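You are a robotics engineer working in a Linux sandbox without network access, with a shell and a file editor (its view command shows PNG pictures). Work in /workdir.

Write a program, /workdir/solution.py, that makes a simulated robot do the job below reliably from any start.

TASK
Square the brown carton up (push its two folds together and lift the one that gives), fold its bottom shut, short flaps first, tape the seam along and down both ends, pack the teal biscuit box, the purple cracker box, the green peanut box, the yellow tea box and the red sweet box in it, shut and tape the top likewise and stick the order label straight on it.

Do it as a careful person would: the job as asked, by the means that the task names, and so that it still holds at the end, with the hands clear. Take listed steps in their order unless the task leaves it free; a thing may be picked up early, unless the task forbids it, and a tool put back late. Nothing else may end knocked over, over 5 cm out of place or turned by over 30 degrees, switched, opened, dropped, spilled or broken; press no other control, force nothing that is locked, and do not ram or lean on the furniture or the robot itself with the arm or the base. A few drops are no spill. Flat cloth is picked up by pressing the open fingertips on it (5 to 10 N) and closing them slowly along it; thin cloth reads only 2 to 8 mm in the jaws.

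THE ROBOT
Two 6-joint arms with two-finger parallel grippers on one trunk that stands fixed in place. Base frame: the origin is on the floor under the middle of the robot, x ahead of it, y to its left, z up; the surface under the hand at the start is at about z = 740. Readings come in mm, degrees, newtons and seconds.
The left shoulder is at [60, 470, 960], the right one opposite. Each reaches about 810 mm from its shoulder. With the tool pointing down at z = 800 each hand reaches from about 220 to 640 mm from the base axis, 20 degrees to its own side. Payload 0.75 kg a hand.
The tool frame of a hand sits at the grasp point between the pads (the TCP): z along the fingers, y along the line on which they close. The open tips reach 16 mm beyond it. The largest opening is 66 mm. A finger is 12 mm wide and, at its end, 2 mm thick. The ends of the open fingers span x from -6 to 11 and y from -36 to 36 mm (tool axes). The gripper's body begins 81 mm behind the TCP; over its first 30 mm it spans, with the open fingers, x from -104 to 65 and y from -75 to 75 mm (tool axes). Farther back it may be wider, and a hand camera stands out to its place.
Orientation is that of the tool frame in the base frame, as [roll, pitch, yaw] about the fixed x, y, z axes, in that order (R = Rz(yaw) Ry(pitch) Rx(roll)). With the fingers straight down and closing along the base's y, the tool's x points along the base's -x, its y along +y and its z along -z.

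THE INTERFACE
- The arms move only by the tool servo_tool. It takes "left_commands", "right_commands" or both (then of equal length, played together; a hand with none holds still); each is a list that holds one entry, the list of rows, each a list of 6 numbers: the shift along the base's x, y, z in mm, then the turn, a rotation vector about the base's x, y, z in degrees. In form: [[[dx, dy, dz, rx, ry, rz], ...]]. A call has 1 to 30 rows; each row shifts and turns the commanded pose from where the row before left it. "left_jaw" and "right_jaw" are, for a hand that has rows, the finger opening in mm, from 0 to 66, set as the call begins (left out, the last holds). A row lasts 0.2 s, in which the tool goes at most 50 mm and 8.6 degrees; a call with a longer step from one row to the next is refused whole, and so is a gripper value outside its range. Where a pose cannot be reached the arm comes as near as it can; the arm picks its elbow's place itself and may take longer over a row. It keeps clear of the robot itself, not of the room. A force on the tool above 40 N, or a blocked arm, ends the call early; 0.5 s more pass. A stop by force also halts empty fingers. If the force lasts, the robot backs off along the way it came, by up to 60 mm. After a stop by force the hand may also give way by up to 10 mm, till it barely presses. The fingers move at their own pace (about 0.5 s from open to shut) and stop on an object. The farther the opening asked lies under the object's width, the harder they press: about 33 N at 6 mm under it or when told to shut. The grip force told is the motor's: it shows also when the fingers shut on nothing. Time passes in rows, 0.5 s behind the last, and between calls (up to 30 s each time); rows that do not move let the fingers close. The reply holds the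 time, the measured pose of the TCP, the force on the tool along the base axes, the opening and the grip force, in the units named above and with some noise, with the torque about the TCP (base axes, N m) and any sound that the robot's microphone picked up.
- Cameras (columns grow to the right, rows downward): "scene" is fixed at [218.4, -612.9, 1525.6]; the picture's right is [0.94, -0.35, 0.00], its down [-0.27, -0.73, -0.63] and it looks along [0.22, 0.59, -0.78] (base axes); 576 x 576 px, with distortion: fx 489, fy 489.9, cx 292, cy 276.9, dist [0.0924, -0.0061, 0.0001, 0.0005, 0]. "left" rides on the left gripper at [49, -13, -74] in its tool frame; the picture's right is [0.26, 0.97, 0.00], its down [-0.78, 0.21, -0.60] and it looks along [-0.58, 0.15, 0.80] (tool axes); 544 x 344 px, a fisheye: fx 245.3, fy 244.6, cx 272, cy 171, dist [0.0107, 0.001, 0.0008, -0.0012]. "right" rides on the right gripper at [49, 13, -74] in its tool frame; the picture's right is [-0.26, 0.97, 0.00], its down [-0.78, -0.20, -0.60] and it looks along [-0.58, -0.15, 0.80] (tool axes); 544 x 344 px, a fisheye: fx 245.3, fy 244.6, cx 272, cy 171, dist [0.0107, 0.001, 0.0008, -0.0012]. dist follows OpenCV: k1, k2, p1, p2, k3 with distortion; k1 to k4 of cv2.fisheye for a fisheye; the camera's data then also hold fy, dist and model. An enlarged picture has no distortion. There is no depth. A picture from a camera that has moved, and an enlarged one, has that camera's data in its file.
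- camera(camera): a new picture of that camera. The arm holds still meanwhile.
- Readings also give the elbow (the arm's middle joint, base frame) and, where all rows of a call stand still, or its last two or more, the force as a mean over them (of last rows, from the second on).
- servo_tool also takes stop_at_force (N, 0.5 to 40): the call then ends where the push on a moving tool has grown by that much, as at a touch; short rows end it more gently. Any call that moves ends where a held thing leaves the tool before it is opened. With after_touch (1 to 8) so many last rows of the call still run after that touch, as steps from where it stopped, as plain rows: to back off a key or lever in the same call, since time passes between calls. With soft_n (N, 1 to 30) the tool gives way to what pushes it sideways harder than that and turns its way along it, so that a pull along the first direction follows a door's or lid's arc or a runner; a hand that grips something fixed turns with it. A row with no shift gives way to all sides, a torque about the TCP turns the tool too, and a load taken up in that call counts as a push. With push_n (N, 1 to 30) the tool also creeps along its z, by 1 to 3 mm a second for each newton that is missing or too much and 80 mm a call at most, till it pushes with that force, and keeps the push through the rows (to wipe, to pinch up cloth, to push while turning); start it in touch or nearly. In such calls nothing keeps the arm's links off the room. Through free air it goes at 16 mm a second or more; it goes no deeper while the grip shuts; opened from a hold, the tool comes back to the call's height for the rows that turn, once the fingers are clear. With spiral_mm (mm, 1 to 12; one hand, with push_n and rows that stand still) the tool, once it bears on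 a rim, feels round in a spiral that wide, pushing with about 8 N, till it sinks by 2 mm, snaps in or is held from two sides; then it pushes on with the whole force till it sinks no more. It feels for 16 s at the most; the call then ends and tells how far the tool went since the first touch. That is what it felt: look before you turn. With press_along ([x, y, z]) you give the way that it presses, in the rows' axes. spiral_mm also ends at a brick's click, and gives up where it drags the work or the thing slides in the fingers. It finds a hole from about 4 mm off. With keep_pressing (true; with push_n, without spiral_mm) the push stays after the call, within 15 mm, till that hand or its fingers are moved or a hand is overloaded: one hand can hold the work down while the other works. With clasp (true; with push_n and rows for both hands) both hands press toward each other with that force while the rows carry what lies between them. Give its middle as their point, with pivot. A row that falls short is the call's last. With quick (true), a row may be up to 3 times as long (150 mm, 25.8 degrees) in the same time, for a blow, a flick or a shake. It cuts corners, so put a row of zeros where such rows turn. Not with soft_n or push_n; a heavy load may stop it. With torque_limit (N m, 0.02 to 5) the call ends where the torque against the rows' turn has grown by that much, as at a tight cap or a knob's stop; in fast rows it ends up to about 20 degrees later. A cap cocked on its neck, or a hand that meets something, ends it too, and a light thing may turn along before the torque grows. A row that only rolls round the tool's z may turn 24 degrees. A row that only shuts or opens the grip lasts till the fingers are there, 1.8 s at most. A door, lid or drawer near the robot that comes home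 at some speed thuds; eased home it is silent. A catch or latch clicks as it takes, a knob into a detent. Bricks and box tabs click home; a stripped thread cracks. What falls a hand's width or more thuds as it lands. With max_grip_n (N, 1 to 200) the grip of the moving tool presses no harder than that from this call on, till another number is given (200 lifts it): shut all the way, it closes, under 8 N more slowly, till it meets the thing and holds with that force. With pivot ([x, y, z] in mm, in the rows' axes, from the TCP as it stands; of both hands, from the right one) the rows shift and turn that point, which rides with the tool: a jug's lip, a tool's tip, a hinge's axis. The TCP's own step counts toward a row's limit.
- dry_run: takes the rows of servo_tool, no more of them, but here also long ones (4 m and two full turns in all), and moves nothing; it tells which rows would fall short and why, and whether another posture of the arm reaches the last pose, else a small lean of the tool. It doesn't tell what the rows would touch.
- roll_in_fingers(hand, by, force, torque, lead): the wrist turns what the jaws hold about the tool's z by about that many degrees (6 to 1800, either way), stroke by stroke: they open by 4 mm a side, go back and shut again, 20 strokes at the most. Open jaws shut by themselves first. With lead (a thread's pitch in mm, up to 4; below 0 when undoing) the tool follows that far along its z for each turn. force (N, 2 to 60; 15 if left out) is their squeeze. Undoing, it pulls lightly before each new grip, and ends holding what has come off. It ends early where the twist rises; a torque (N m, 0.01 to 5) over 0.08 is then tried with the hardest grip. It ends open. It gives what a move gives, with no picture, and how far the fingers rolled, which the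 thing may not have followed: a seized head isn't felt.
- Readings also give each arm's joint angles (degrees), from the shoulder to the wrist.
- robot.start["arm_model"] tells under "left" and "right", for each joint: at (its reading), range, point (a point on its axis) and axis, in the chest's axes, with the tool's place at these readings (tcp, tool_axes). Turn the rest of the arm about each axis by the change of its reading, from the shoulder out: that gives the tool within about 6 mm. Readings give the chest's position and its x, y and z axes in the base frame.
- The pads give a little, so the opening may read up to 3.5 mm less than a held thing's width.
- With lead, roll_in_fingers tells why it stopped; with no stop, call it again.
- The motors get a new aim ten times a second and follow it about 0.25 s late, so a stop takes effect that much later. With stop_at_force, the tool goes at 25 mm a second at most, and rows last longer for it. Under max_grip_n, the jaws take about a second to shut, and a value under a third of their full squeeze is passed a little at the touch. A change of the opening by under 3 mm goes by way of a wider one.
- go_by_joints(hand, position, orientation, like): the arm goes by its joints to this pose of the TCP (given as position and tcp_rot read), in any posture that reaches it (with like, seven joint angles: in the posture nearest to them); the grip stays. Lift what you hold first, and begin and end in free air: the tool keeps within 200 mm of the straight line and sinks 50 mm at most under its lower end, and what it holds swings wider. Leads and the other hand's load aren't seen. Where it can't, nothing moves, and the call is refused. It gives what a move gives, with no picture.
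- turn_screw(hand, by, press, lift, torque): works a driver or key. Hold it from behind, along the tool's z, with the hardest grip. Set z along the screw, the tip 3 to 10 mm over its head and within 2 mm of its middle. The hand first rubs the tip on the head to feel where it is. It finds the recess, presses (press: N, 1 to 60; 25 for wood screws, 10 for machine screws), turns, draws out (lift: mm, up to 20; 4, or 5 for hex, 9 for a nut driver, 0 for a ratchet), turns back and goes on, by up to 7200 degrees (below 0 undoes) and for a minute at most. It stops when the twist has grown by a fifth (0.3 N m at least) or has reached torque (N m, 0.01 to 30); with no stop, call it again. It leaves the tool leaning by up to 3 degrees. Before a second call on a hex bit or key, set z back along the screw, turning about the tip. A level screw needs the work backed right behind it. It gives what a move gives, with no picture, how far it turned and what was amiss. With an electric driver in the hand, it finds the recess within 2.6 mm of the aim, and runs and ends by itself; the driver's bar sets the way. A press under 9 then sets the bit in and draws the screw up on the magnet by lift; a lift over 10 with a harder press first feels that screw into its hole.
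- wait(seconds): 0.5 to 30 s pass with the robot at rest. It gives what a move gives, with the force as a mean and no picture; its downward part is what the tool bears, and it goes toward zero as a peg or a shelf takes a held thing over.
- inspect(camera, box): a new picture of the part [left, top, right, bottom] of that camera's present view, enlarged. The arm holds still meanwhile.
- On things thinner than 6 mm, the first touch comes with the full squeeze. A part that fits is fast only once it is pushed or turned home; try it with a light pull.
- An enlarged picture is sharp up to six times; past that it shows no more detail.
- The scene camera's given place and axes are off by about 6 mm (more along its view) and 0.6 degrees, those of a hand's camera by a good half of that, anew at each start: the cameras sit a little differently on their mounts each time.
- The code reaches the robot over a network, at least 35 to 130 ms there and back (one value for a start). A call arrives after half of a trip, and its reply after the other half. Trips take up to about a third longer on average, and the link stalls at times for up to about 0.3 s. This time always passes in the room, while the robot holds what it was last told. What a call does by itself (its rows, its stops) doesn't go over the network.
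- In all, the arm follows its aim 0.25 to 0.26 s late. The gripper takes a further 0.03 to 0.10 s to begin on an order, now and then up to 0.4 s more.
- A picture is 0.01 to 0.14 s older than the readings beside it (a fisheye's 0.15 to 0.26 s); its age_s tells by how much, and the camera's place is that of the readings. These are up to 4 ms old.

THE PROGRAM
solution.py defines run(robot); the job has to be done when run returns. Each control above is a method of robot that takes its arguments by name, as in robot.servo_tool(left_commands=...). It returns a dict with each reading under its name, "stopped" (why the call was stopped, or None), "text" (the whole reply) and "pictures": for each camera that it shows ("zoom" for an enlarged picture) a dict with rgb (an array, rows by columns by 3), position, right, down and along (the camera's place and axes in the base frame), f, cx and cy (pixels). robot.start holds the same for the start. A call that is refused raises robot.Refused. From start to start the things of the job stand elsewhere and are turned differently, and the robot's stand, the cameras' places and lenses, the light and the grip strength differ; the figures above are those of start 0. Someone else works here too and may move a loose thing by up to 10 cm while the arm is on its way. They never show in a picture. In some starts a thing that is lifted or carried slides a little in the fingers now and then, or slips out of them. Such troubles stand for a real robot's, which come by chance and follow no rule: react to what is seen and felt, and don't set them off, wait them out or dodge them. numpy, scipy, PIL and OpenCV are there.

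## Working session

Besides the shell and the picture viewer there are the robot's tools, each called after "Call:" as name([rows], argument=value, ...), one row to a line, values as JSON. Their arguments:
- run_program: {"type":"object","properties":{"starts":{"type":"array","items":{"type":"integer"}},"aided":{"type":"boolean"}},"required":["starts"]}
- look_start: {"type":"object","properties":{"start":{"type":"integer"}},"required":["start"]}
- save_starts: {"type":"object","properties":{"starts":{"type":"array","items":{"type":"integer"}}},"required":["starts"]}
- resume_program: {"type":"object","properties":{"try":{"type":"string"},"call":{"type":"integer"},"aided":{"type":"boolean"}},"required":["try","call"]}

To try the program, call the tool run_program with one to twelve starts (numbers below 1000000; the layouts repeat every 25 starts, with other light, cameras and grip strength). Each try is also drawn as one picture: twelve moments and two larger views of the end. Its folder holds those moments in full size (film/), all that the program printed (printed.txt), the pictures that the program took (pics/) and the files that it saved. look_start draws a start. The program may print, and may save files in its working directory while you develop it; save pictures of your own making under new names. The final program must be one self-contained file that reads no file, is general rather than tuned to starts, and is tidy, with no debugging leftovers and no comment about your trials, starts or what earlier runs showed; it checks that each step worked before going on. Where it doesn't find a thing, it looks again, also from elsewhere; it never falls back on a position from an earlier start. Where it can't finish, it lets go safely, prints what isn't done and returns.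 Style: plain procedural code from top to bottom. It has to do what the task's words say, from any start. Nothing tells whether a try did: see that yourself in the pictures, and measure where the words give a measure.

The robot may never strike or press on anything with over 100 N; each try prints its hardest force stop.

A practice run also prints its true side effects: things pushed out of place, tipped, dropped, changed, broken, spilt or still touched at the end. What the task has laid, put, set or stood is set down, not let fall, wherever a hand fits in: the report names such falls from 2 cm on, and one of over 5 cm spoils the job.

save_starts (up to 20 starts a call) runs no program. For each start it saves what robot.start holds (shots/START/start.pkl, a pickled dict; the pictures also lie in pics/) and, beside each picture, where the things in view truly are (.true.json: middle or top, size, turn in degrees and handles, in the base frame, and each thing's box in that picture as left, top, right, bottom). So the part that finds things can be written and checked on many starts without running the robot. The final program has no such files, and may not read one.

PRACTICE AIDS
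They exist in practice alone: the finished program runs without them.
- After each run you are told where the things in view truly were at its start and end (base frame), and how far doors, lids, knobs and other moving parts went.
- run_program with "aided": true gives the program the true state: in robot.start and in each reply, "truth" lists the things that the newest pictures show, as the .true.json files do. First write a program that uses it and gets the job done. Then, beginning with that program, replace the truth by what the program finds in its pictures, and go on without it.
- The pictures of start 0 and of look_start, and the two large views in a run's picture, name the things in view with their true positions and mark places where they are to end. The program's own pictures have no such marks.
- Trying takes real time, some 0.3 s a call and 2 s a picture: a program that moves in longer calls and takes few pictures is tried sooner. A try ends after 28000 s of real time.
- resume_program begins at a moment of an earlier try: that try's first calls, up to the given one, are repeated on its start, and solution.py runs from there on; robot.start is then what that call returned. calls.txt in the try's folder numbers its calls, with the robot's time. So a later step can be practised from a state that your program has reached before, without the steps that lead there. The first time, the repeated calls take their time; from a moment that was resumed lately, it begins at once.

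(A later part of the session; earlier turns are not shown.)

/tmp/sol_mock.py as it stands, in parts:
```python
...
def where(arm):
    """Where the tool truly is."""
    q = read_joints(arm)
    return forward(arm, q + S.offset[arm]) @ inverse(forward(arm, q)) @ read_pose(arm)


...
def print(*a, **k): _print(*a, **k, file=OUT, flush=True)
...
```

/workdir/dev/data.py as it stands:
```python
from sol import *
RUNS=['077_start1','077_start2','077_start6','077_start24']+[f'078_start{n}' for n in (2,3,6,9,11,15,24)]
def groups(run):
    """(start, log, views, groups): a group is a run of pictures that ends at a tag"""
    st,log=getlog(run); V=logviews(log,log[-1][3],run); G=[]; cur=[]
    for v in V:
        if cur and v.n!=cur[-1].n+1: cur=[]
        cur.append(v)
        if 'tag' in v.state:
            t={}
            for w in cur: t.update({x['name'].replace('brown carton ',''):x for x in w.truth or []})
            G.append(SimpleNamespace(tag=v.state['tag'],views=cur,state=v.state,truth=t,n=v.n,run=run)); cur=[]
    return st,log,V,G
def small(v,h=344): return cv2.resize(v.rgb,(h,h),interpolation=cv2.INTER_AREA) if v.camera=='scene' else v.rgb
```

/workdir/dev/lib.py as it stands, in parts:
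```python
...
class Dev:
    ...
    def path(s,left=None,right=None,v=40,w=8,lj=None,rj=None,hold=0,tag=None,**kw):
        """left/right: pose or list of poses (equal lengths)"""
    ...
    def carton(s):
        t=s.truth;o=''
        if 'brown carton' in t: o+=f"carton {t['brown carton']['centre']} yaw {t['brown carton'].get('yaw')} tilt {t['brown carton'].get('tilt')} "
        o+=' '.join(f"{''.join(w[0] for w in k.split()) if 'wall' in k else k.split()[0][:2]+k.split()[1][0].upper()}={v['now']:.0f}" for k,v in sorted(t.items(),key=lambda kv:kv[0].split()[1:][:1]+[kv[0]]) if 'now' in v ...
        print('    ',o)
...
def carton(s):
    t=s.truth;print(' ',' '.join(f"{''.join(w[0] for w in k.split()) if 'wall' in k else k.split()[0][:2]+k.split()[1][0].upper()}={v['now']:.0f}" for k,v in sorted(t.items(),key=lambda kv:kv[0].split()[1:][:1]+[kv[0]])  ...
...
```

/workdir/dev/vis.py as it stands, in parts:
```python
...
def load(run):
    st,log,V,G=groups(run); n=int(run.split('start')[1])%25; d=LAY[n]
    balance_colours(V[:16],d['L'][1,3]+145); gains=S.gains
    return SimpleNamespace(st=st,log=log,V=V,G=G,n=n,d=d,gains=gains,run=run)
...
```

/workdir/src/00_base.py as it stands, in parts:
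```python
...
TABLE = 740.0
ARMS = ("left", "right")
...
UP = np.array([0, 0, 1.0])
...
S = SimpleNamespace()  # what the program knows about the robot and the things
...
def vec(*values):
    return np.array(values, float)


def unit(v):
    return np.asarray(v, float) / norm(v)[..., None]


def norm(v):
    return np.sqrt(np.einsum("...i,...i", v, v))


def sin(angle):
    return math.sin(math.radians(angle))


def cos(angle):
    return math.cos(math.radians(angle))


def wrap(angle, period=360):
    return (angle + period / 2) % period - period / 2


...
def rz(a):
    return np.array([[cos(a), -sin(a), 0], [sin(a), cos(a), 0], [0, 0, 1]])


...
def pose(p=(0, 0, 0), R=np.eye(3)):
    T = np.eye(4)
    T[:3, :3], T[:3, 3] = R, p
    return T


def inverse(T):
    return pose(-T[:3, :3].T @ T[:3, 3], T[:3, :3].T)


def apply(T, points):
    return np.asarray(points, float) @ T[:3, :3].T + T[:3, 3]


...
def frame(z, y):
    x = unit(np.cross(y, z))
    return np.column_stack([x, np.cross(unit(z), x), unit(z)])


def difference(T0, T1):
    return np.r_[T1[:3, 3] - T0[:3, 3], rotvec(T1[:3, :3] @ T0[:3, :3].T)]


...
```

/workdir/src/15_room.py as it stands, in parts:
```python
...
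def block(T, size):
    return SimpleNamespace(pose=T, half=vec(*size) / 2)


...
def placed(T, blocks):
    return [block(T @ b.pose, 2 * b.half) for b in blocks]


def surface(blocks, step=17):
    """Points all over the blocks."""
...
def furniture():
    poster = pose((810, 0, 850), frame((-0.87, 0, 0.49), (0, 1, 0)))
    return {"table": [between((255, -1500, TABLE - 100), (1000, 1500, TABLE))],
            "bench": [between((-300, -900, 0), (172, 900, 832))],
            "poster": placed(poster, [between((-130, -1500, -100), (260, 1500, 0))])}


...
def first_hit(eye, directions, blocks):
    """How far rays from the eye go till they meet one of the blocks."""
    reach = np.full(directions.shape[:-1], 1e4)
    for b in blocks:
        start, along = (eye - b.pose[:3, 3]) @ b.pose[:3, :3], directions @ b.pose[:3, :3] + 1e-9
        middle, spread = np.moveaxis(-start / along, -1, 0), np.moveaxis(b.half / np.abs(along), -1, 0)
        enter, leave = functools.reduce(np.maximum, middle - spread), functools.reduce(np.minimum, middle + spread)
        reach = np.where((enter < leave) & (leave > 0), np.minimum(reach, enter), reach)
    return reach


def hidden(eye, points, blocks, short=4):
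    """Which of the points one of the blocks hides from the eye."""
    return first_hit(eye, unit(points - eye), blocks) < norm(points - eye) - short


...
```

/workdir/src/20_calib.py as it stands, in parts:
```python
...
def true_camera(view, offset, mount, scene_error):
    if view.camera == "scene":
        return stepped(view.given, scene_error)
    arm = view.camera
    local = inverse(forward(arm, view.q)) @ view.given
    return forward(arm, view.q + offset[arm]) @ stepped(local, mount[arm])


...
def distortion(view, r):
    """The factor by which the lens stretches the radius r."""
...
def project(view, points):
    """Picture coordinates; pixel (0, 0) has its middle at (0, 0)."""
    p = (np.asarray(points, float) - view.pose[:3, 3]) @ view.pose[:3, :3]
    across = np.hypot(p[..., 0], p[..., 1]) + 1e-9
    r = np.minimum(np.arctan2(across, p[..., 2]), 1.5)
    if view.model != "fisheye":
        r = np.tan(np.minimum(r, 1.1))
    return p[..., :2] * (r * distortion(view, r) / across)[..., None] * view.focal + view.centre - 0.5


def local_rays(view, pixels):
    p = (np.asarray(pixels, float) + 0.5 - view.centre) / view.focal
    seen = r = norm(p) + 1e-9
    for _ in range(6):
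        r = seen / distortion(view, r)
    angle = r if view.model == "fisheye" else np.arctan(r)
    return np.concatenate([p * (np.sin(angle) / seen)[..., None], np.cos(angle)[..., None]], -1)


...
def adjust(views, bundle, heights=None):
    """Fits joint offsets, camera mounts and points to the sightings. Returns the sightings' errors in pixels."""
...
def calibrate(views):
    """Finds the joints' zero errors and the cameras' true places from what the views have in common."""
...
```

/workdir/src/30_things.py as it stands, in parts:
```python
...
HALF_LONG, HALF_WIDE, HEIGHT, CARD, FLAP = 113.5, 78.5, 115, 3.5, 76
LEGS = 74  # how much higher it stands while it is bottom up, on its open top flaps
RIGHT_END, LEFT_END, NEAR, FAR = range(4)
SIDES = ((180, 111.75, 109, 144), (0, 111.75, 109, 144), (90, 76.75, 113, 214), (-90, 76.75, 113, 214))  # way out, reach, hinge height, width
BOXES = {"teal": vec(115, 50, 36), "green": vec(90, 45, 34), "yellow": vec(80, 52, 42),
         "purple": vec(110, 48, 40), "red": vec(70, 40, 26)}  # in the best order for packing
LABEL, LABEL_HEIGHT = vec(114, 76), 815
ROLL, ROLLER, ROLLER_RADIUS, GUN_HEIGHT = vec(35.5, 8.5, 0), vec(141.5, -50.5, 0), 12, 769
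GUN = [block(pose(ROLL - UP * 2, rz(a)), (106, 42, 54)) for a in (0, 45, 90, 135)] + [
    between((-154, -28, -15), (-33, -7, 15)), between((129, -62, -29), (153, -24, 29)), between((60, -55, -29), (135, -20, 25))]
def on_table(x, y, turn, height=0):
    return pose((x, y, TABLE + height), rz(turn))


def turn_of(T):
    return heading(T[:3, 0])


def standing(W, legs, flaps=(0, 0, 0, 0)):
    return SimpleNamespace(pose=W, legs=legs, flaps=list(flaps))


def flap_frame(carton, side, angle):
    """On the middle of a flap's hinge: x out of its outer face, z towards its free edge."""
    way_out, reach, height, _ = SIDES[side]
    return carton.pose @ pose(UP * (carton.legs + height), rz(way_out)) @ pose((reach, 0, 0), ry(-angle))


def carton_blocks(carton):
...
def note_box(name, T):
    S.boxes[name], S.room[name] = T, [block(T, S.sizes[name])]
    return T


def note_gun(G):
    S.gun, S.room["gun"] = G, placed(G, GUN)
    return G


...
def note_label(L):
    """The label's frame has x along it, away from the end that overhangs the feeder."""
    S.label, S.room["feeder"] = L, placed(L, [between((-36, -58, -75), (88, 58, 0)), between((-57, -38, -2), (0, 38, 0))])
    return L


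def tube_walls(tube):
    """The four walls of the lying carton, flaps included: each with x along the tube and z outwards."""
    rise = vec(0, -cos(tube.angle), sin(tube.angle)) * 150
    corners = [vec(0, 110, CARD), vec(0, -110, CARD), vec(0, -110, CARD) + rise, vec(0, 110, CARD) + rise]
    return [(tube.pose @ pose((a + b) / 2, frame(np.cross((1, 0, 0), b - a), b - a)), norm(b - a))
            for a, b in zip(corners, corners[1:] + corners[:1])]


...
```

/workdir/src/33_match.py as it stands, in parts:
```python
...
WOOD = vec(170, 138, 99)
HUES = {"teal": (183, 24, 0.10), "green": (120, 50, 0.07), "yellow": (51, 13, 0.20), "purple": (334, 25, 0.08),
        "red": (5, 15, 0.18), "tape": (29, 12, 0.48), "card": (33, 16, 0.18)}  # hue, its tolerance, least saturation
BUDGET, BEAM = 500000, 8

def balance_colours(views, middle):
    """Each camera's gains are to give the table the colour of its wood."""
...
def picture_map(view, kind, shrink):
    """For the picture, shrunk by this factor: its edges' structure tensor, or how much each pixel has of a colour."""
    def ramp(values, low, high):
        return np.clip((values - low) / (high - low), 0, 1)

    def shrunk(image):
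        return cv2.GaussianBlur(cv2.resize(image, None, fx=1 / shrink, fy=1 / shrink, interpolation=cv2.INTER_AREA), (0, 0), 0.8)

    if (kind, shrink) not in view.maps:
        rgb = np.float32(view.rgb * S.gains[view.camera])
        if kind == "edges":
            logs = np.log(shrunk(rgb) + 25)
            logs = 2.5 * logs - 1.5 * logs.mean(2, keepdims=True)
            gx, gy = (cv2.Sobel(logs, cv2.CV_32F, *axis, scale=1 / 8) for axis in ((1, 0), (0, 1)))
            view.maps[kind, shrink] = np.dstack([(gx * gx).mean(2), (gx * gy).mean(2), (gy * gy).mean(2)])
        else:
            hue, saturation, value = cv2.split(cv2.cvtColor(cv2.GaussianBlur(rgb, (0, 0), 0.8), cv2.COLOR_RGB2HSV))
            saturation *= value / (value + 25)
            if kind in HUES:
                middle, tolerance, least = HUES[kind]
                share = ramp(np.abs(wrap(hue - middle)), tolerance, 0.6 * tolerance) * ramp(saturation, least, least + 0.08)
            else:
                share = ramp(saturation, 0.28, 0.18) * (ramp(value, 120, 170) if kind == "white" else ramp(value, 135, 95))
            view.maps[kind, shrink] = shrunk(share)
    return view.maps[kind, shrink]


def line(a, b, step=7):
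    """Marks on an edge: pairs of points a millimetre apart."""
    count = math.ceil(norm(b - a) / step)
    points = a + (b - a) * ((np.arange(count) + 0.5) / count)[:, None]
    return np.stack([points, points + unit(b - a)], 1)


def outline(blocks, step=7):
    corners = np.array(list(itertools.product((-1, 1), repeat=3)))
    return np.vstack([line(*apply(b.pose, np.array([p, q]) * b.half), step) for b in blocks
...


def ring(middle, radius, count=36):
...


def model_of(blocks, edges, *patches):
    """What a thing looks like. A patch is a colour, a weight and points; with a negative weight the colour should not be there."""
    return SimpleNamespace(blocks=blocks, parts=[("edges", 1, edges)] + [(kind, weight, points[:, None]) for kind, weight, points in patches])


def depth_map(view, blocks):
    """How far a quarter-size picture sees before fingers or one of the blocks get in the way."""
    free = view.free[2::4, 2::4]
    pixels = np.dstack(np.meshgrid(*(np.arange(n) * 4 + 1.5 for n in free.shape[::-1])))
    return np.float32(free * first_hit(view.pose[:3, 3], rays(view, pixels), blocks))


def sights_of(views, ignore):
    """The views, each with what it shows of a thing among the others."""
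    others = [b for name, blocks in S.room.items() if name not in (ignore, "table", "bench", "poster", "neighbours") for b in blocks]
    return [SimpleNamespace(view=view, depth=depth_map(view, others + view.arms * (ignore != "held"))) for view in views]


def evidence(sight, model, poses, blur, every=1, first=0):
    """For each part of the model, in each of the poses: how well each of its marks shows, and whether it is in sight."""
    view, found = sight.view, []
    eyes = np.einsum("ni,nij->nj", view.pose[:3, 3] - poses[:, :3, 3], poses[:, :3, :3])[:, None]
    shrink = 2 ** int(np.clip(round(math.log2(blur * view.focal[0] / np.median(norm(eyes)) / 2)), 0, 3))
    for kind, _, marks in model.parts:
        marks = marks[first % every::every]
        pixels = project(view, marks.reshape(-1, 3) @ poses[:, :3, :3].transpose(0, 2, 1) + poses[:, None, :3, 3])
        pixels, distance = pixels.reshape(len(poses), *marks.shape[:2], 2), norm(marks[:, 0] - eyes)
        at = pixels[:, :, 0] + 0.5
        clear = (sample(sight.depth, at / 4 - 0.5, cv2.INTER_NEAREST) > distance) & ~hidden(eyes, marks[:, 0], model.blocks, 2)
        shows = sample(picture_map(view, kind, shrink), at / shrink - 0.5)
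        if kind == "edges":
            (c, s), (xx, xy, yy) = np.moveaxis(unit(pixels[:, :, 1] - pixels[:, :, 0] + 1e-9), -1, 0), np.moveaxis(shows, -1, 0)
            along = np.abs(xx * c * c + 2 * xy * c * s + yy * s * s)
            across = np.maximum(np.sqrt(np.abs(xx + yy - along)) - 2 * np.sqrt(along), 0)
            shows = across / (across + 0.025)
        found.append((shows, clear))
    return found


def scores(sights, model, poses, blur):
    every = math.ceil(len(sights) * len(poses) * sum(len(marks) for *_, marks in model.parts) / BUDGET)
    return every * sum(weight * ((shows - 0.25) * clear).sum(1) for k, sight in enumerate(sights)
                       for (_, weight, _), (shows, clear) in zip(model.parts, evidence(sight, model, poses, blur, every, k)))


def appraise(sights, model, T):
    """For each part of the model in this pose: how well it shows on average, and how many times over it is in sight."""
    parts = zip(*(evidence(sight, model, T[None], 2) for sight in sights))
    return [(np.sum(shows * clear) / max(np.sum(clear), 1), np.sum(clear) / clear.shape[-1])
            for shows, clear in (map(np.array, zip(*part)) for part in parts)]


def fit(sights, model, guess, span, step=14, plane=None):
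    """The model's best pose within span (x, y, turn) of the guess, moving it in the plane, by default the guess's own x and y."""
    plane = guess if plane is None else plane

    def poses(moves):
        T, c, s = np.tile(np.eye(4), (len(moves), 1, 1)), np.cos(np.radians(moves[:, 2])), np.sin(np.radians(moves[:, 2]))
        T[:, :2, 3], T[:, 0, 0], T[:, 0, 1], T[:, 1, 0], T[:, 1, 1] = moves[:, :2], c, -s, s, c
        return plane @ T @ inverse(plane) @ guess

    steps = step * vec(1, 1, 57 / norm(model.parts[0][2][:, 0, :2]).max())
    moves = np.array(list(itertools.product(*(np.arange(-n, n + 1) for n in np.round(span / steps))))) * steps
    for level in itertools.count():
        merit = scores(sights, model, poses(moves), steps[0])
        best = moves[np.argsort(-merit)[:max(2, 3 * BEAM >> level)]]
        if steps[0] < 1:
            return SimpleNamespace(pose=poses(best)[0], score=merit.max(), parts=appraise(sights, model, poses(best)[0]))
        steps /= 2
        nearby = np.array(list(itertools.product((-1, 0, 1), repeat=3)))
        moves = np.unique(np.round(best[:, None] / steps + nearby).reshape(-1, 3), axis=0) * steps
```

View /workdir/view/m.png

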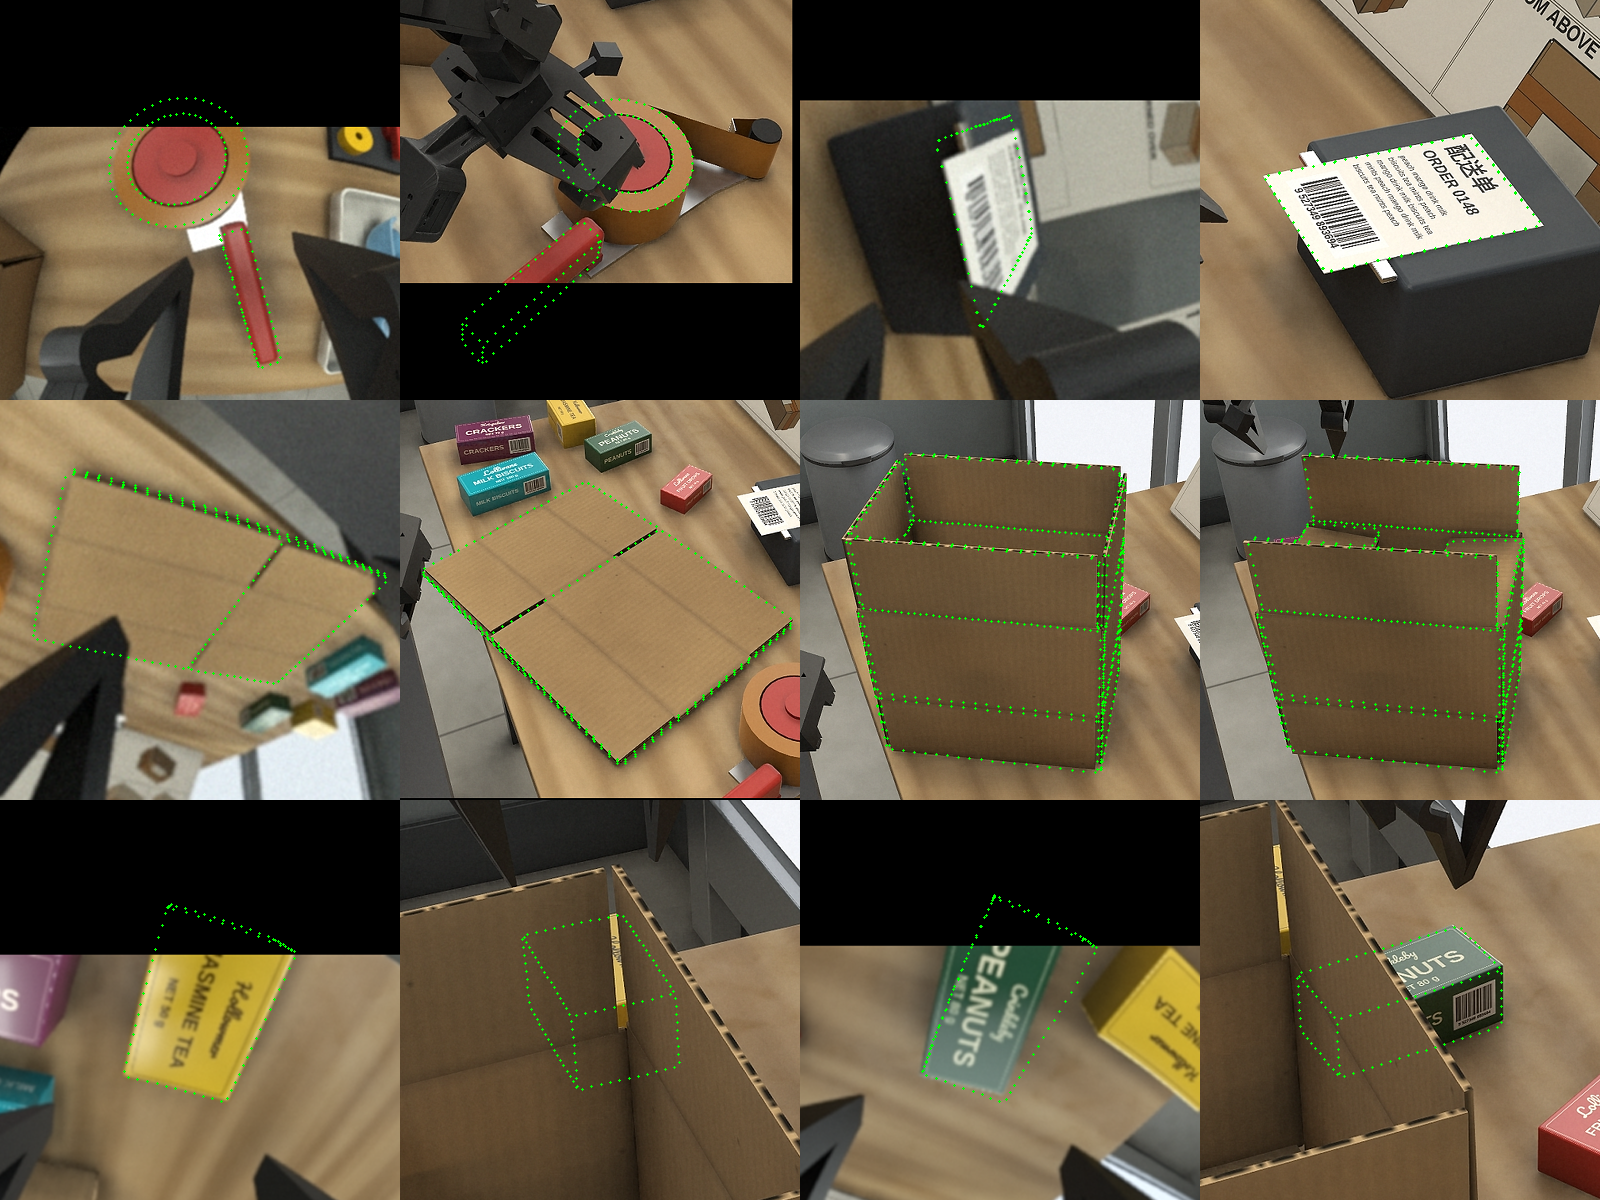

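```bash
cd /workdir; python3 - <<'E'
p='src/33_match.py'; s=open(p).read()
old=s[s.index('def model_of'):s.index('def depth_map')]
new='''def model_of(blocks, edges, *patches):
    """What a thing looks like. A patch is a colour, what a point is worth with that colour and without it, and the points."""
    parts = [("edges", (0.75, -0.25), edges)] + [(kind, worth, points[:, None]) for kind, worth, points in patches]
    return SimpleNamespace(blocks=blocks, parts=parts)


'''
s=s.replace(old,new)
old=s[s.index('def sights_of'):s.index('def evidence')]
new='''def sights_of(views, name, more=()):
    """The views, each with how far it sees among the arms, the things other than this one, and more blocks."""
    others = [b for thing, blocks in S.room.items() if thing not in (name, "table", "bench", "poster", "neighbours") for b in blocks]
    return [SimpleNamespace(view=view, depth=depth_map(view, [*others, *more, *view.arms]) + 5) for view in views]


'''
s=s.replace(old,new)
s=s.replace('''    return every * sum(weight * ((shows - 0.25) * clear).sum(1) for k, sight in enumerate(sights)
                       for (_, weight, _), (shows, clear) in zip(model.parts, evidence(sight, model, poses, blur, every, k)))''',
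'''    return every * sum(((without + (worth - without) * shows) * clear).sum(1) for k, sight in enumerate(sights)
                       for (_, (worth, without), _), (shows, clear) in zip(model.parts, evidence(sight, model, poses, blur, every, k)))''')
s=s.replace('''    for level in itertools.count():
        merit''','''    while len(moves) > 600:
        moves = moves[np.argsort(-scores(sights, model, poses(moves), step))[:len(moves) // 6]]
    for level in itertools.count():
        merit''').replace('BUDGET, BEAM = 500000, 8','BUDGET, BEAM = 250000, 6')
s=s.replace('''    return [(np.sum(shows * clear) / max(np.sum(clear), 1), np.sum(clear) / clear.shape[-1])''','''    return [vec(np.sum(shows * clear) / max(np.sum(clear), 1), np.sum(clear) / clear.shape[-1])''')
open(p,'w').write(s)
p='src/30_things.py'; s=open(p).read()
old=s[s.index('def tube_walls'):]
new='''def tube_blocks(tube):
    """The four walls of the lying carton, flaps included."""
    rise = vec(0, -cos(tube.angle), sin(tube.angle)) * 150
    corners = [vec(0, 110, CARD), vec(0, -110, CARD), vec(0, -110, CARD) + rise, vec(0, 110, CARD) + rise]
    walls = [(pose((a + b) / 2, frame(np.cross((1, 0, 0), b - a), b - a)), norm(b - a)) for a, b in zip(corners, corners[1:] + corners[:1])]
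    return [block(tube.pose @ T @ pose(UP * CARD / 2), (HEIGHT + 2 * LEGS, width, CARD)) for T, width in walls]


def lying(T, angle):
    return SimpleNamespace(pose=T, angle=angle)


def note_tube(tube):
    S.tube, S.room["carton"] = tube, tube_blocks(tube)
    return tube
'''
s=s.replace(old,new); open(p,'w').write(s)
E
grep -n "tube_walls" -r src dev exp tools | head
cat > src/35_find.py <<'E'


# ---------------------------------------------------------------- finding the things

NEARBY, ANYWHERE = vec(112, 112), vec(240, 600)


def grid(xs, ys, z=0.0):
    return np.array(list(itertools.product(xs, ys, [z])), float)


def box_model(name, size):
    body = [block(np.eye(4), size)]
    skin = np.vstack([surface([block(np.eye(4), size - 8 * (np.arange(3) != k))], 11) for k in range(3)])
    skin = skin[(np.abs(skin) > size / 2 - 1).any(1) & (skin[:, 2] > 1 - size[2] / 2)]
    return model_of(body, outline(body, 5), (name, (0.75, -0.25), skin), ("card", (-0.4, 0.05), skin))


def label_model(on_feeder=True):
    paper = [block(np.eye(4), (*LABEL, 0.2))]
    white = ("white", (0.4, -0.3), grid(np.linspace(-52, 52, 9), np.linspace(-34, 34, 6), 0.1))
    dark = ("dark", (0.5, -0.5), np.vstack([grid(np.linspace(-15, 75, 9), (-47, 47)), grid((66, 76), np.linspace(-36, 36, 6))]))
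    return model_of(paper, outline(paper, 6), *[white, dark][:1 + on_feeder])


def gun_model():
    top, handle = ROLL + UP * 23, GUN[4]
    edges = np.vstack([ring(top, 54, 48), ring(top, 38, 48), outline([handle], 8)])
    red = np.vstack([ring(top, 31, 16)[:, 0], ring(top, 20, 8)[:, 0], grid(np.linspace(-145, -42, 12), (-22, -13), 15)])
    return model_of([handle, *(block(b.pose, (100, 41, 48)) for b in GUN[:4])], edges, ("red", (1, -0.5), red))


def card_model(blocks):
    return model_of(blocks, outline(blocks, 12), ("card", (0.03, -0.3), surface(blocks, 45)))


def best_of(fits):
    return max(fits, key=lambda found: found.score)


def fit_box(views, name, guess, span):
    """The box may lie flat or on its long side."""
    sights, sizes = sights_of(views, name), [BOXES[name], BOXES[name][[0, 2, 1]]]
    fits = [fit(sights, box_model(name, size), on_table(*guess[:2, 3], turn_of(guess), size[2] / 2), (*span, 90)) for size in sizes]
    for found, size, favour in zip(fits, sizes, (1, 0.9)):
        found.size, found.score = size, found.score * favour
    return best_of(fits)


def fit_tube(views, guess, span, angles=(2, 25, 50, 70, 88)):
    sights = sights_of(views, "carton")

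    def at(angle, T, span, step=14):
        return SimpleNamespace(angle=angle, **vars(fit(sights, card_model(tube_blocks(lying(np.eye(4), angle))), T, span, step)))

    best = best_of(at(angle, guess, (*span, 32)) for angle in angles)
    for change in (8, 4, 2):
        best = best_of([best] + [at(best.angle + c, best.pose, (14, 14, 2), 7) for c in (-change, change) if best.angle + c >= 2])
    return best


def flap_angle(views, carton, side):
    """The angle at which the flap shows best; the expected one where the pictures do not tell."""
    rest = [b for k, b in enumerate(carton_blocks(carton)) if k != 2 + 2 * side]
    flap = [block(pose(UP * FLAP / 2), (CARD, SIDES[side][3], FLAP))]
    edges, angles = outline(flap, 6), np.arange(-30, 141, 2)
    model = model_of(flap, edges[edges[:, 0, 2] > 15], ("card", (0, -0.3), surface(flap, 25)))
    merit = scores(sights_of(views, "carton", rest), model, np.array([flap_frame(carton, side, a) for a in angles]), 3)
    return angles[np.argmax(merit - np.minimum(np.abs(angles - carton.flaps[side]) / 8, 4))]


def fit_carton(views, guess, span):
    def with_flaps(flaps, T, *search):
        model = card_model(carton_blocks(standing(np.eye(4), guess.legs, flaps)))
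        return SimpleNamespace(legs=guess.legs, flaps=flaps, **vars(fit(sights, model, T, *search)))

    sights = sights_of(views, "carton")
    found = with_flaps(list(guess.flaps), guess.pose, (*span, 28))
    for side in (NEAR, FAR, RIGHT_END, LEFT_END):
        found.flaps[side] = flap_angle(views, found, side)
    return with_flaps(found.flaps, found.pose, (8, 8, 3), 4)


def surface_heights(points):
    """The true heights of those of the calibration's points that lie on the table or on top of a thing; 0 for the others."""
    heights = np.where((points[:, 0] < 680) & (points[:, 1] > S.gun[1, 3] - 50), TABLE, 0)
    for b in [S.room[name][0] for name in (*BOXES, "feeder")] + [S.room["feeder"][1], *S.room["carton"]]:
        inside = (np.abs(apply(inverse(b.pose), points)[:, :2]) < b.half[:2]).all(1)
        heights[inside] = np.maximum(heights[inside], b.pose[2, 3] + b.half[2])
    return heights * (np.abs(points[:, 2] - heights) < 9)


def place_everything(views, anywhere):
    def start(noted, height):
        return (on_table(500, -130, 0, height), ANYWHERE) if anywhere else (noted(), vec(14, 14))

    out = {}
    T, span = start(lambda: S.label, LABEL_HEIGHT - TABLE)
    out['label'] = fit(sights_of(views, "feeder"), label_model(), T, (*span, 36)); note_label(out['label'].pose)
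    T, span = start(lambda: S.gun, GUN_HEIGHT - TABLE)
    out['gun'] = fit(sights_of(views, "gun"), gun_model(), T, (*span, 40)); note_gun(out['gun'].pose)
    for name in BOXES:
        out[name] = found = fit_box(views, name, *start(lambda: S.boxes[name], 0))
        S.sizes[name] = found.size
        note_box(name, found.pose)
    out['tube'] = fit_tube(views, *start(lambda: S.tube.pose, 0), (2,)); note_tube(out['tube'])
    return out
E
cat > /tmp/c4.py <<'E'
import sys; sys.path.insert(0,'/workdir/dev')
from vis import *
for run in sys.argv[1:]:
    R=load(run); views=R.V[1:16]; d=R.d
    S.offset,S.mount=({a:np.zeros(6) for a in ARMS} for _ in range(2)); S.scene_error=np.zeros(6); S.room=furniture(); S.boxes={}; S.sizes=dict(BOXES)
    for v in views: v.pose=true_camera(v,S.offset,S.mount,S.scene_error)
    t0=time.time(); s0=R.V[0]; s0.pose=s0.given; balance_colours([s0],-70); f=fit(sights_of([s0],'feeder'),label_model(),on_table(500,-130,0,75),(*ANYWHERE,36)); print(run,'rough label',difference(d['L'],f.pose)[[0,1,5]],f.parts[0],round(time.time()-t0,1)); S.gains=R.gains
    b=calibrate(views); t1=time.time()
    for anywhere in (1,0):
        out=place_everything(views,anywhere); tr={'label':d['L'],'gun':d['G'],'tube':d['F'],**d['boxes']}
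        print('  ',' '.join(f"{k[:3]} {(lambda e:(e[0],e[1],wrap(e[5],180)))(difference(tr[k],f.pose))[0]:.0f},{difference(tr[k],f.pose)[1]:.0f},{wrap(difference(tr[k],f.pose)[5],180):.0f}" + (f" ({f.parts[0][0]*100:.0f},{f.parts[1][0]*100:.0f}x{f.parts[0][1]:.1f})" if not anywhere else '')+('SIDE' if k in BOXES and f.size[1]!=BOXES[k][1] else '') for k,f in out.items()),out['tube'].angle,round(time.time()-t1,1)); t1=time.time()
        if anywhere:
            h=surface_heights(b.points); print('   heights',(h>0).sum(),np.median((b.points[:,2]-h)[h>0]).round(1),np.std((b.points[:,2]-h)[h>0]).round(1)); adjust(views,b,h)
    pickle.dump((S.offset,S.mount,S.scene_error),open(f'/tmp/cal_{run}.pkl','wb'))
E
(timeout 560 python3 /tmp/c4.py 077_start1 078_start2 078_start3 078_start6 077_start2 > /tmp/o1 2>&1 &  timeout 560 python3 /tmp/c4.py 078_start9 078_start11 078_start15 078_start24 077_start6 077_start24 > /tmp/o2 2>&1; wait); cat /tmp/o1 /tmp/o2
```

```text
src/35_find.py:38:    return [block(T @ pose(UP * CARD / 2), (HEIGHT + 2 * LEGS, width, CARD)) for T, width in tube_walls(tube)]
077_start1 rough label [-6.8  6.8  0.8] [0.9 1. ] 0.3
   lab -4,-8,1 gun -0,-12,-1 tea -0,-6,-2 gre -1,-8,-0 yel -3,-8,0 pur 1,-3,-2 red 2,-9,-2 tub -5,-9,-1 4 16.0
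   heights 64 3.2 2.0
   lab -8,-9,0 (82,96x8.7) gun -0,-12,-0 (66,95x6.4) tea -1,-5,-1 (76,79x3.2) gre -1,-7,-0 (68,58x5.8) yel -4,-9,-1 (63,68x6.6) pur 1,-3,-1 (69,71x3.4) red -0,-8,-3 (59,83x5.0) tub -4,-6,-1 (43,99x2.4) 4 5.2
078_start2 rough label [-15.1 -11.2  -0.7] [0.9 1. ] 0.3
   lab 3,-4,0 gun 21,-1,3 tea 4,-2,-1 gre 6,-2,-1 yel 5,-5,-2 pur 4,-3,-2 red 5,-4,1 tub -29,212,1 6 14.7
   heights 102 0.4 2.6
   lab 4,-4,0 (81,97x8.4) gun 20,-1,3 (70,98x6.9) tea 4,-2,-0 (81,72x2.4) gre 5,-2,-1 (68,67x4.2) yel 5,-5,-1 (67,72x6.1) pur 5,-3,-1 (68,61x2.9) red 5,-4,-1 (64,79x6.4) tub -24,213,-0 (33,82x1.7) 4 6.8
078_start3 rough label [-11.  -14.5   0.4] [0.8 1. ] 0.4
   lab 6,-0,1 gun 6,-4,-1 tea 2,-2,-0 gre 3,-4,-3 yel 3,-2,0 pur 2,-3,-0 red 3,-2,-1 tub -0,-2,1 2 15.8
   heights 74 2.2 2.5
   lab 3,-2,0 (79,97x8.3) gun 5,-3,-1 (66,92x6.5) tea 3,-2,-0 (78,84x3.0) gre 4,-4,-1 (59,65x5.8) yel 4,-3,0 (66,76x6.2) pur 2,-2,-0 (67,69x2.7) red 3,-2,-2 (64,90x5.7) tub -0,-2,1 (42,98x2.3) 2 6.3
078_start6 rough label [3.9 2.4 0.7] [0.9 1. ] 0.2
   lab -1,2,1 gun -2,-0,-2 tea -2,3,-1 gre -3,4,-1 yel -2,4,0 pur -5,4,1 red -3,5,2 tub -6,0,1 2 16.1
   heights 109 -1.3 1.9
   lab -1,2,1 (81,97x8.8) gun -2,-0,-2 (70,95x7.5) tea -2,4,0 (76,81x3.7) gre -3,5,0 (65,48x6.3) yel -2,3,0 (65,58x5.4) pur -5,4,0 (66,64x3.9) red -3,4,-0 (64,89x5.8) tub -1,-1,-0 (48,97x2.2) 2 7.1
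077_start2 rough label [-15.1 -11.2  -0.7] [0.9 1. ] 0.2
   lab 4,-5,0 gun 21,-2,3 tea 5,-2,-1 gre 7,-3,-1 yel 5,-5,-1 pur 6,-2,0 red 7,-5,-1 tub -24,212,-1 4 16.2
   heights 120 0.3 2.4
   lab 4,-5,0 (82,97x8.4) gun 21,-2,3 (70,98x6.9) tea 5,-2,-0 (82,72x2.5) gre 6,-3,-1 (69,65x4.3) yel 6,-5,-1 (68,75x6.1) pur 6,-3,-1 (70,60x2.9) red 7,-5,-1 (64,79x6.4) tub -24,212,-1 (33,80x1.7) 4 5.8
078_start9 rough label [1.9 1.2 0.2] [0.9 1. ] 0.2
   lab 4,-3,0 gun 3,-0,2 tea 6,1,-0 gre 6,-2,-0 yel 7,-2,-0 pur 6,-0,-0 red 5,-4,-1 tub 2,0,0 2 15.7
   heights 82 -0.6 1.9
   lab 4,-3,-1 (82,98x9.0) gun 4,-0,2 (67,96x6.4) tea 6,1,-0 (78,90x4.0) gre 6,-2,-0 (60,55x5.7) yel 8,-3,-0 (64,63x5.6) pur 6,-0,-1 (65,58x3.5) red 5,-4,-1 (60,90x6.6) tub 1,0,0 (43,96x2.0) 2 5.5
078_start11 rough label [-8.   7.8 -1.2] [0.9 1. ] 0.2
   lab 5,-1,0 gun 4,-1,-1 tea 8,-2,3 gre 8,-5,-1 yel 6,-4,-1 pur 6,-3,0 red 6,-2,-2 tub 11,231,-17 2 18.0
   heights 65 2.2 1.6
   lab 4,-2,0 (85,97x7.2) gun 4,-0,-0 (71,95x6.1) tea 7,-3,3 (73,78x5.4) gre 7,-4,-2 (64,58x3.9) yel 6,-3,-1 (62,70x6.4) pur 6,-2,0 (61,74x2.3) red 5,-2,-2 (62,87x5.4) tub 7,232,-16 (30,73x1.9) 2 5.3
078_start15 rough label [ 1.5 -4.4  0.5] [0.8 1. ] 0.2
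   lab -8,3,-1 gun -0,13,2 tea -10,3,-0 gre -8,4,0 yel 16,-339,-59SIDE pur -13,7,1 red -10,4,1 tub -8,-1,-0 2 16.5
   heights 66 -2.6 2.3
   lab -7,2,-0 (79,96x8.0) gun 1,11,2 (66,95x7.3) tea -9,1,-0 (67,72x5.4) gre -8,3,-1 (57,48x5.0) yel -4,-349,26 (75,0x0.2)SIDE pur -12,5,1 (62,62x3.1) red -10,3,1 (58,80x5.4) tub -9,-2,0 (43,99x2.4) 2 5.2
078_start24 rough label [9.5 6.6 1. ] [0.9 1. ] 0.2
   lab 11,1,1 gun 6,-2,-1 tea 9,1,-1 gre 11,1,-0 yel 11,4,0 pur 8,4,1 red 11,4,1 tub 9,2,-0 2 18.8
   heights 54 0.3 2.5
   lab 11,1,1 (75,99x8.9) gun 6,-2,-1 (64,94x6.0) tea 9,1,-1 (75,81x4.1) gre 12,1,-0 (62,50x4.3) yel 11,4,-1 (64,69x5.2) pur 8,4,1 (66,69x3.9) red 11,4,1 (58,78x4.4) tub 14,1,-1 (43,97x2.2) 2 5.4
077_start6 rough label [3.9 2.4 0.7] [0.9 1. ] 0.2
   lab -0,2,1 gun -1,-1,-2 tea -1,3,-1 gre -1,4,0 yel -1,3,-1 pur -3,4,0 red -2,3,1 tub -5,-1,1 2 18.2
   heights 117 -0.4 1.8
   lab -1,2,1 (80,96x8.8) gun -2,-0,-2 (64,92x7.4) tea -1,3,0 (76,80x3.7) gre -1,3,-1 (65,47x6.3) yel -0,3,0 (64,54x5.5) pur -3,3,0 (66,63x3.9) red -2,3,1 (64,89x6.0) tub -1,-2,-0 (47,98x2.1) 2 6.1
077_start24 rough label [9.5 6.6 1. ] [0.9 1. ] 0.2
   lab 10,1,1 gun 5,-3,-2 tea 9,2,-1 gre 12,1,-0 yel 11,4,-1 pur 9,5,-0 red 12,4,1 tub 13,1,-1 2 14.4
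   heights 43 -0.2 2.5
   lab 11,1,2 (73,98x8.9) gun 5,-3,-2 (64,93x6.0) tea 9,2,-1 (75,77x4.1) gre 12,1,-0 (61,48x4.3) yel 11,4,-1 (65,61x5.2) pur 9,5,-0 (66,67x3.9) red 12,4,1 (57,76x4.2) tub 13,2,-1 (43,96x2.0) 2 4.9
```

```bash
cd /workdir; python3 - <<'E'
p='src/33_match.py'; s=open(p).read()
s=s.replace('"yellow": (51, 13, 0.20)','"yellow": (48, 12, 0.20)').replace('"card": (33, 16, 0.18)','"card": (31, 12, 0.16)')
old=s[s.index('    if (kind, shrink) not in view.maps:'):s.index('def line(')]
new='''    if (kind, shrink) in view.maps:
        return view.maps[kind, shrink]
    rgb = np.float32(view.rgb * S.gains[view.camera])
    if kind == "edges":
        logs = np.log(shrunk(rgb) + 25)
        logs = 2.5 * logs - 1.5 * logs.mean(2, keepdims=True)
        gx, gy = (cv2.Sobel(logs, cv2.CV_32F, *axis, scale=1 / 8) for axis in ((1, 0), (0, 1)))
        image = np.dstack([(gx * gx).mean(2), (gx * gy).mean(2), (gy * gy).mean(2)])
        if shrink > 1:
            image = 0.4 * image + 0.5 * shrink * shrunk(picture_map(view, kind, 1))
    else:
        hue, saturation, value = cv2.split(cv2.cvtColor(cv2.GaussianBlur(rgb, (0, 0), 0.8), cv2.COLOR_RGB2HSV))
        saturation *= value / (value + 25)
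        if kind in HUES:
            middle, tolerance, least = HUES[kind]
            image = shrunk(ramp(np.abs(wrap(hue - middle)), tolerance, 0.6 * tolerance) * ramp(saturation, least, least + 0.08))
        else:
            image = shrunk(ramp(saturation, 0.28, 0.18) * (ramp(value, 120, 170) if kind == "white" else ramp(value, 135, 95)))
    view.maps[kind, shrink] = image
    return image


'''
s=s.replace(old,new)
old=s[s.index('def depth_map'):s.index('def evidence')]
new='''def depth_map(view, blocks):
    """How far a quarter-size picture sees before the fingers, an arm or one of the blocks gets in the way."""
    if "depth" not in view.maps:
        free = view.free[2::4, 2::4]
        directions = local_rays(view, np.dstack(np.meshgrid(*(np.arange(n) * 4 + 1.5 for n in free.shape[::-1]))))
        view.maps["depth"] = directions, free * first_hit(np.zeros(3), directions, placed(inverse(view.pose), view.arms))
    directions, depth = view.maps["depth"]
    return np.float32(np.minimum(depth, first_hit(np.zeros(3), directions, placed(inverse(view.pose), blocks))))


def sights_of(views, name, more=()):
    """The views, each with how far it sees among the things other than this one and more blocks."""
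    others = [b for thing, blocks in S.room.items() if thing not in (name, "table", "bench", "poster", "neighbours") for b in blocks]
    return [SimpleNamespace(view=view, depth=depth_map(view, [*others, *more]) + 5) for view in views]


'''
s=s.replace(old,new)
open(p,'w').write(s)
p='src/35_find.py'; s=open(p).read()
s=s[:s.index('def tube_blocks')]+s[s.index('def best_of'):] if 'def tube_blocks' in s else s
open(p,'w').write(s)
E
cat > /tmp/c5.py <<'E'
import sys; sys.path.insert(0,'/workdir/dev')
from vis import *
ims=[]
for run in sys.argv[1:]:
    R=load(run); views=R.V[1:16]; d=R.d
    S.offset,S.mount,S.scene_error=pickle.load(open(f'/tmp/cal_{run}.pkl','rb')); S.room=furniture(); S.boxes={}; S.sizes=dict(BOXES)
    for v in views: v.pose=true_camera(v,S.offset,S.mount,S.scene_error)
    t1=time.time(); out=place_everything(views,1); tr={'label':d['L'],'gun':d['G'],'tube':d['F'],**d['boxes']}
    print(run,' '.join(f"{k[:3]} {difference(tr[k],f.pose)[0]:.0f},{difference(tr[k],f.pose)[1]:.0f},{wrap(difference(tr[k],f.pose)[5],180):.0f}" + f" ({f.parts[0][0]*100:.0f},{f.parts[1][0]*100:.0f})"+('SIDE' if k in BOXES and f.size[1]!=BOXES[k][1] else '') for k,f in out.items()),out['tube'].angle,round(time.time()-t1,1))
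    s=sights_of(views,'carton'); m=card_model(tube_blocks(lying(np.eye(4),2))); f=fit(s,m,d['F'],(14,14,3))
    P=np.array([f.pose,f.pose@pose((7,7,0),rz(1.5)),out['tube'].pose,f.pose@pose((0,220,0)),f.pose@pose((0,150,0)),f.pose@pose((74,0,0))]); print('   ',*[scores(s,m,P,b).round() for b in (14,7,2)])
E
(timeout 560 python3 /tmp/c5.py 077_start1 078_start2 078_start3 078_start6 > /tmp/o1 2>&1 &  timeout 560 python3 /tmp/c5.py 078_start9 078_start11 078_start15 078_start24 > /tmp/o2 2>&1; wait); cat /tmp/o1 /tmp/o2
```

```text
077_start1 lab -8,-9,0 (82,96) gun -0,-12,-0 (66,95) tea -0,-5,-1 (74,79) gre -1,-7,-0 (66,58) yel -4,-8,-2 (62,86) pur 1,-3,-1 (69,71) red 0,-7,-1 (59,86) tub -5,-9,-1 (45,99) 2 19.0
    [283. 222. 284.  57. -16. -16.] [325. 196. 326.  46. -37.  22.] [310. 107. 309.  -7. -87.  25.]
078_start2 lab 4,-4,0 (81,97) gun 20,-1,3 (70,98) tea 4,-2,1 (75,70) gre 6,-2,-1 (69,62) yel 5,-5,-1 (68,83) pur 4,-2,-1 (68,58) red 7,-4,2 (59,78) tub 3,-6,-0 (44,100) 2 19.3
    [269. 206. 270. 131. -65. -41.] [306. 160. 306. 130. -27.   3.] [286.  87. 283.  46. -60. -22.]
078_start3 lab 4,-2,0 (78,97) gun 5,-3,-1 (66,92) tea 3,-1,0 (77,83) gre 4,-4,-2 (58,64) yel 4,-3,0 (65,89) pur 2,-2,-0 (67,69) red 3,-2,-2 (63,90) tub -0,-2,1 (42,98) 2 19.0
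    [181. 109. 177.  -1. -54. -60.] [232.  87. 235.  -9. -37. -16.] [254.  45. 255. -47. -33. -15.]
078_start6 lab -1,2,1 (81,97) gun -2,-0,-2 (70,96) tea -2,3,-1 (77,81) gre -2,4,0 (65,48) yel -2,5,0 (64,79) pur -5,4,0 (66,63) red -3,3,1 (62,89) tub -6,5,2 (49,97) 2 17.7
    [234. 155. 234.   2. -75. -29.] [313. 110. 300.  19. -44.  51.] [321.  60. 324.  -8. -98.  54.]
078_start9 lab 4,-3,-1 (82,98) gun 4,-0,2 (67,96) tea 6,1,-0 (78,90) gre 6,-2,-0 (60,55) yel 7,-3,-1 (63,79) pur 6,-0,-1 (65,58) red 5,-4,-1 (60,90) tub 2,0,0 (42,97) 2 18.8
    [221. 115. 219.  47. -63. -53.] [235.  36. 234.  30. -86. -28.] [ 222.  -63.  222.   -2. -111.  -23.]
078_start11 lab 4,-2,0 (85,97) gun 4,-1,-0 (71,95) tea 8,-2,3 (69,76) gre 7,-4,-3 (61,53) yel 6,-4,-1 (62,87) pur 6,-2,0 (63,69) red 5,-2,-2 (62,87) tub 7,25,-16 (23,95) 2 19.1
    [218. 114.  48. -19. -63.  15.] [248.  57.  19. -35. -60.  22.] [258. -36. -21. -69. -82.  18.]
078_start15 lab -7,2,-0 (79,96) gun -0,12,2 (66,95) tea -10,1,-0 (67,72) gre -8,3,-1 (57,48) yel -9,4,-2 (59,72) pur -12,5,1 (62,63) red -10,3,1 (59,82) tub -8,-2,-0 (43,99) 2 19.1
    [244. 127. 246.  13. -45. -86.] [290. 109. 291.  10. -23. -43.] [283.  32. 285. -21. -44. -42.]
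078_start24 lab 11,1,1 (75,99) gun 6,-2,-1 (64,94) tea 9,1,-1 (75,81) gre 11,1,-0 (62,48) yel 11,4,-1 (64,86) pur 8,4,1 (66,69) red 11,4,1 (58,78) tub 14,1,-2 (43,97) 2 17.6
    [235. 156. 235. -21. -40. -40.] [274.  90. 275.  -5. -39.  -2.] [256.  11. 254. -37. -60.  -6.]
```

```bash
cd /workdir; timeout 300 python3 -c "
import cProfile,pstats,sys
sys.argv=['x','078_start11']
cProfile.run(open('/tmp/c5.py').read(),'/tmp/prof'); pstats.Stats('/tmp/prof').sort_stats('tottime').print_stats(12)" | tail -22 | cut -c1-150; nproc; env | grep -i -E "omp|blas|thread"
```

```text
Thu Dec 24 03:26:13 2026    /tmp/prof

         2022895 function calls (2006355 primitive calls) in 20.163 seconds

   Ordered by: internal time
   List reduced from 2589 to 12 due to restriction <12>

   ncalls  tottime  percall  cumtime  percall filename:lineno(function)
     5820    4.976    0.001    5.734    0.001 /workdir/src/15_room.py:203(first_hit)
     5686    3.376    0.001    3.567    0.001 /workdir/src/20_calib.py:55(project)
     2100    3.358    0.002   18.261    0.009 /workdir/src/33_match.py:90(evidence)
    24844    1.206    0.000    1.206    0.000 {built-in method numpy._core._multiarray_umath.c_einsum}
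     5670    0.839    0.000    7.127    0.001 /workdir/src/15_room.py:214(hidden)
5710/5670    0.790    0.000    2.132    0.000 /workdir/src/33_match.py:21(picture_map)
    11372    0.561    0.000    0.561    0.000 {remap}
    22342    0.459    0.000    0.459    0.000 {built-in method _functools.reduce}
      288    0.445    0.002    0.445    0.002 /workdir/src/00_base.py:62(wrap)
      831    0.319    0.000    0.319    0.000 {GaussianBlur}
     8460    0.300    0.000    0.811    0.000 /workdir/src/00_base.py:46(unit)
    10717    0.294    0.000    0.294    0.000 {method 'reduce' of 'numpy.ufunc' objects}


2
```

```bash
cd /workdir; python3 - <<'E'
p='src/15_room.py'; s=open(p).read()
old=s[s.index('    reach = np.full(directions'):s.index('def hidden(eye')]
new='''    reach, directions = np.full(directions.shape[:-1], 1e4, np.float32), np.float32(directions)
    for b in blocks:
        enter, leave = 0, reach
        for axis, half in zip(np.float32(b.pose[:3, :3].T), np.float32(b.half)):
            slope = 1 / (directions @ axis + 1e-9)
            middle, spread = np.float32((b.pose[:3, 3] - eye) @ axis) * slope, half * np.abs(slope)
            enter, leave = np.maximum(enter, middle - spread), np.minimum(leave, middle + spread)
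        reach = np.where(enter < leave, enter, reach)
    return reach


'''
s=s.replace(old,new); open(p,'w').write(s)
p='src/20_calib.py'; s=open(p).read()
old=s[s.index('    p = (np.asarray(points, float) - view.pose'):s.index('def local_rays')]
new='''    x, y, z = np.float32(np.tensordot(view.pose[:3, :3].T, points, (1, -1)).T - view.pose[:3, 3] @ view.pose[:3, :3]).T
    across = np.sqrt(x * x + y * y) + 1e-6
    r = np.minimum(np.arctan2(across, z), 1.5)
    if view.model != "fisheye":
        r = np.tan(np.minimum(r, 1.1))
    scale = r * distortion(view, r) / across
    return np.stack([p * scale * f + c - 0.5 for p, f, c in zip((x, y), view.focal.tolist(), view.centre.tolist())], -1)


'''
s=s.replace(old,new); open(p,'w').write(s)
p='src/33_match.py'; s=open(p).read()
s=s.replace("np.moveaxis(unit(pixels[:, :, 1] - pixels[:, :, 0] + 1e-9), -1, 0), np.moveaxis(shows, -1, 0)","np.moveaxis(pixels[:, :, 1] - pixels[:, :, 0], -1, 0), np.moveaxis(shows, -1, 0)")
s=s.replace("along = np.abs(xx * c * c + 2 * xy * c * s + yy * s * s)","along = np.abs(xx * c * c + 2 * xy * c * s + yy * s * s) / (c * c + s * s + 1e-9)")
s=s.replace("len(moves) // 6]]","len(moves) // 4]]")
open(p,'w').write(s)
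p='src/35_find.py'; s=open(p).read()
s=s.replace("def fit_tube(views, guess, span, angles=(2, 25, 50, 70, 88)):","def fit_tube(views, guess, span, angles=(2, 25, 50, 70, 88)):").replace("def at(angle, T, span, step=14):","def at(angle, T, span, step=20):").replace("best.pose, (14, 14, 2), 7)","best.pose, (10, 10, 2), 5)")
s=s.replace("(noted(), vec(14, 14))","(noted(), vec(40, 40))")
open(p,'w').write(s)
E
timeout 300 python3 -c "
import cProfile,pstats,sys
sys.argv=['x','078_start11']
cProfile.run(open('/tmp/c5.py').read(),'/tmp/prof'); pstats.Stats('/tmp/prof').sort_stats('tottime').print_stats(6)" | cut -c1-250
```

```text
078_start11 lab 4,-2,0 (85,97) gun 4,-1,-0 (71,95) tea 8,-2,3 (69,76) gre 7,-4,-3 (61,53) yel 6,-4,-1 (62,87) pur 6,-2,0 (63,69) red 5,-2,-2 (62,87) tub 8,0,-1 (45,95) 2 14.2
    [218. 114. 222. -19. -63.  15.] [248.  57. 249. -35. -60.  22.] [258. -36. 248. -69. -82.  18.]
Thu Dec 24 03:26:52 2026    /tmp/prof

         1721002 function calls (1704460 primitive calls) in 15.543 seconds

   Ordered by: internal time
   List reduced from 2597 to 6 due to restriction <6>

   ncalls  tottime  percall  cumtime  percall filename:lineno(function)
     6150    3.373    0.001    3.407    0.001 /workdir/src/15_room.py:203(first_hit)
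     2220    3.363    0.002   13.784    0.006 /workdir/src/33_match.py:90(evidence)
    23974    1.061    0.000    1.061    0.000 {built-in method numpy._core._multiarray_umath.c_einsum}
     6000    0.833    0.000    5.026    0.001 /workdir/src/15_room.py:216(hidden)
6040/6000    0.799    0.000    2.161    0.000 /workdir/src/33_match.py:21(picture_map)
     6016    0.663    0.000    1.354    0.000 /workdir/src/20_calib.py:55(project)
```

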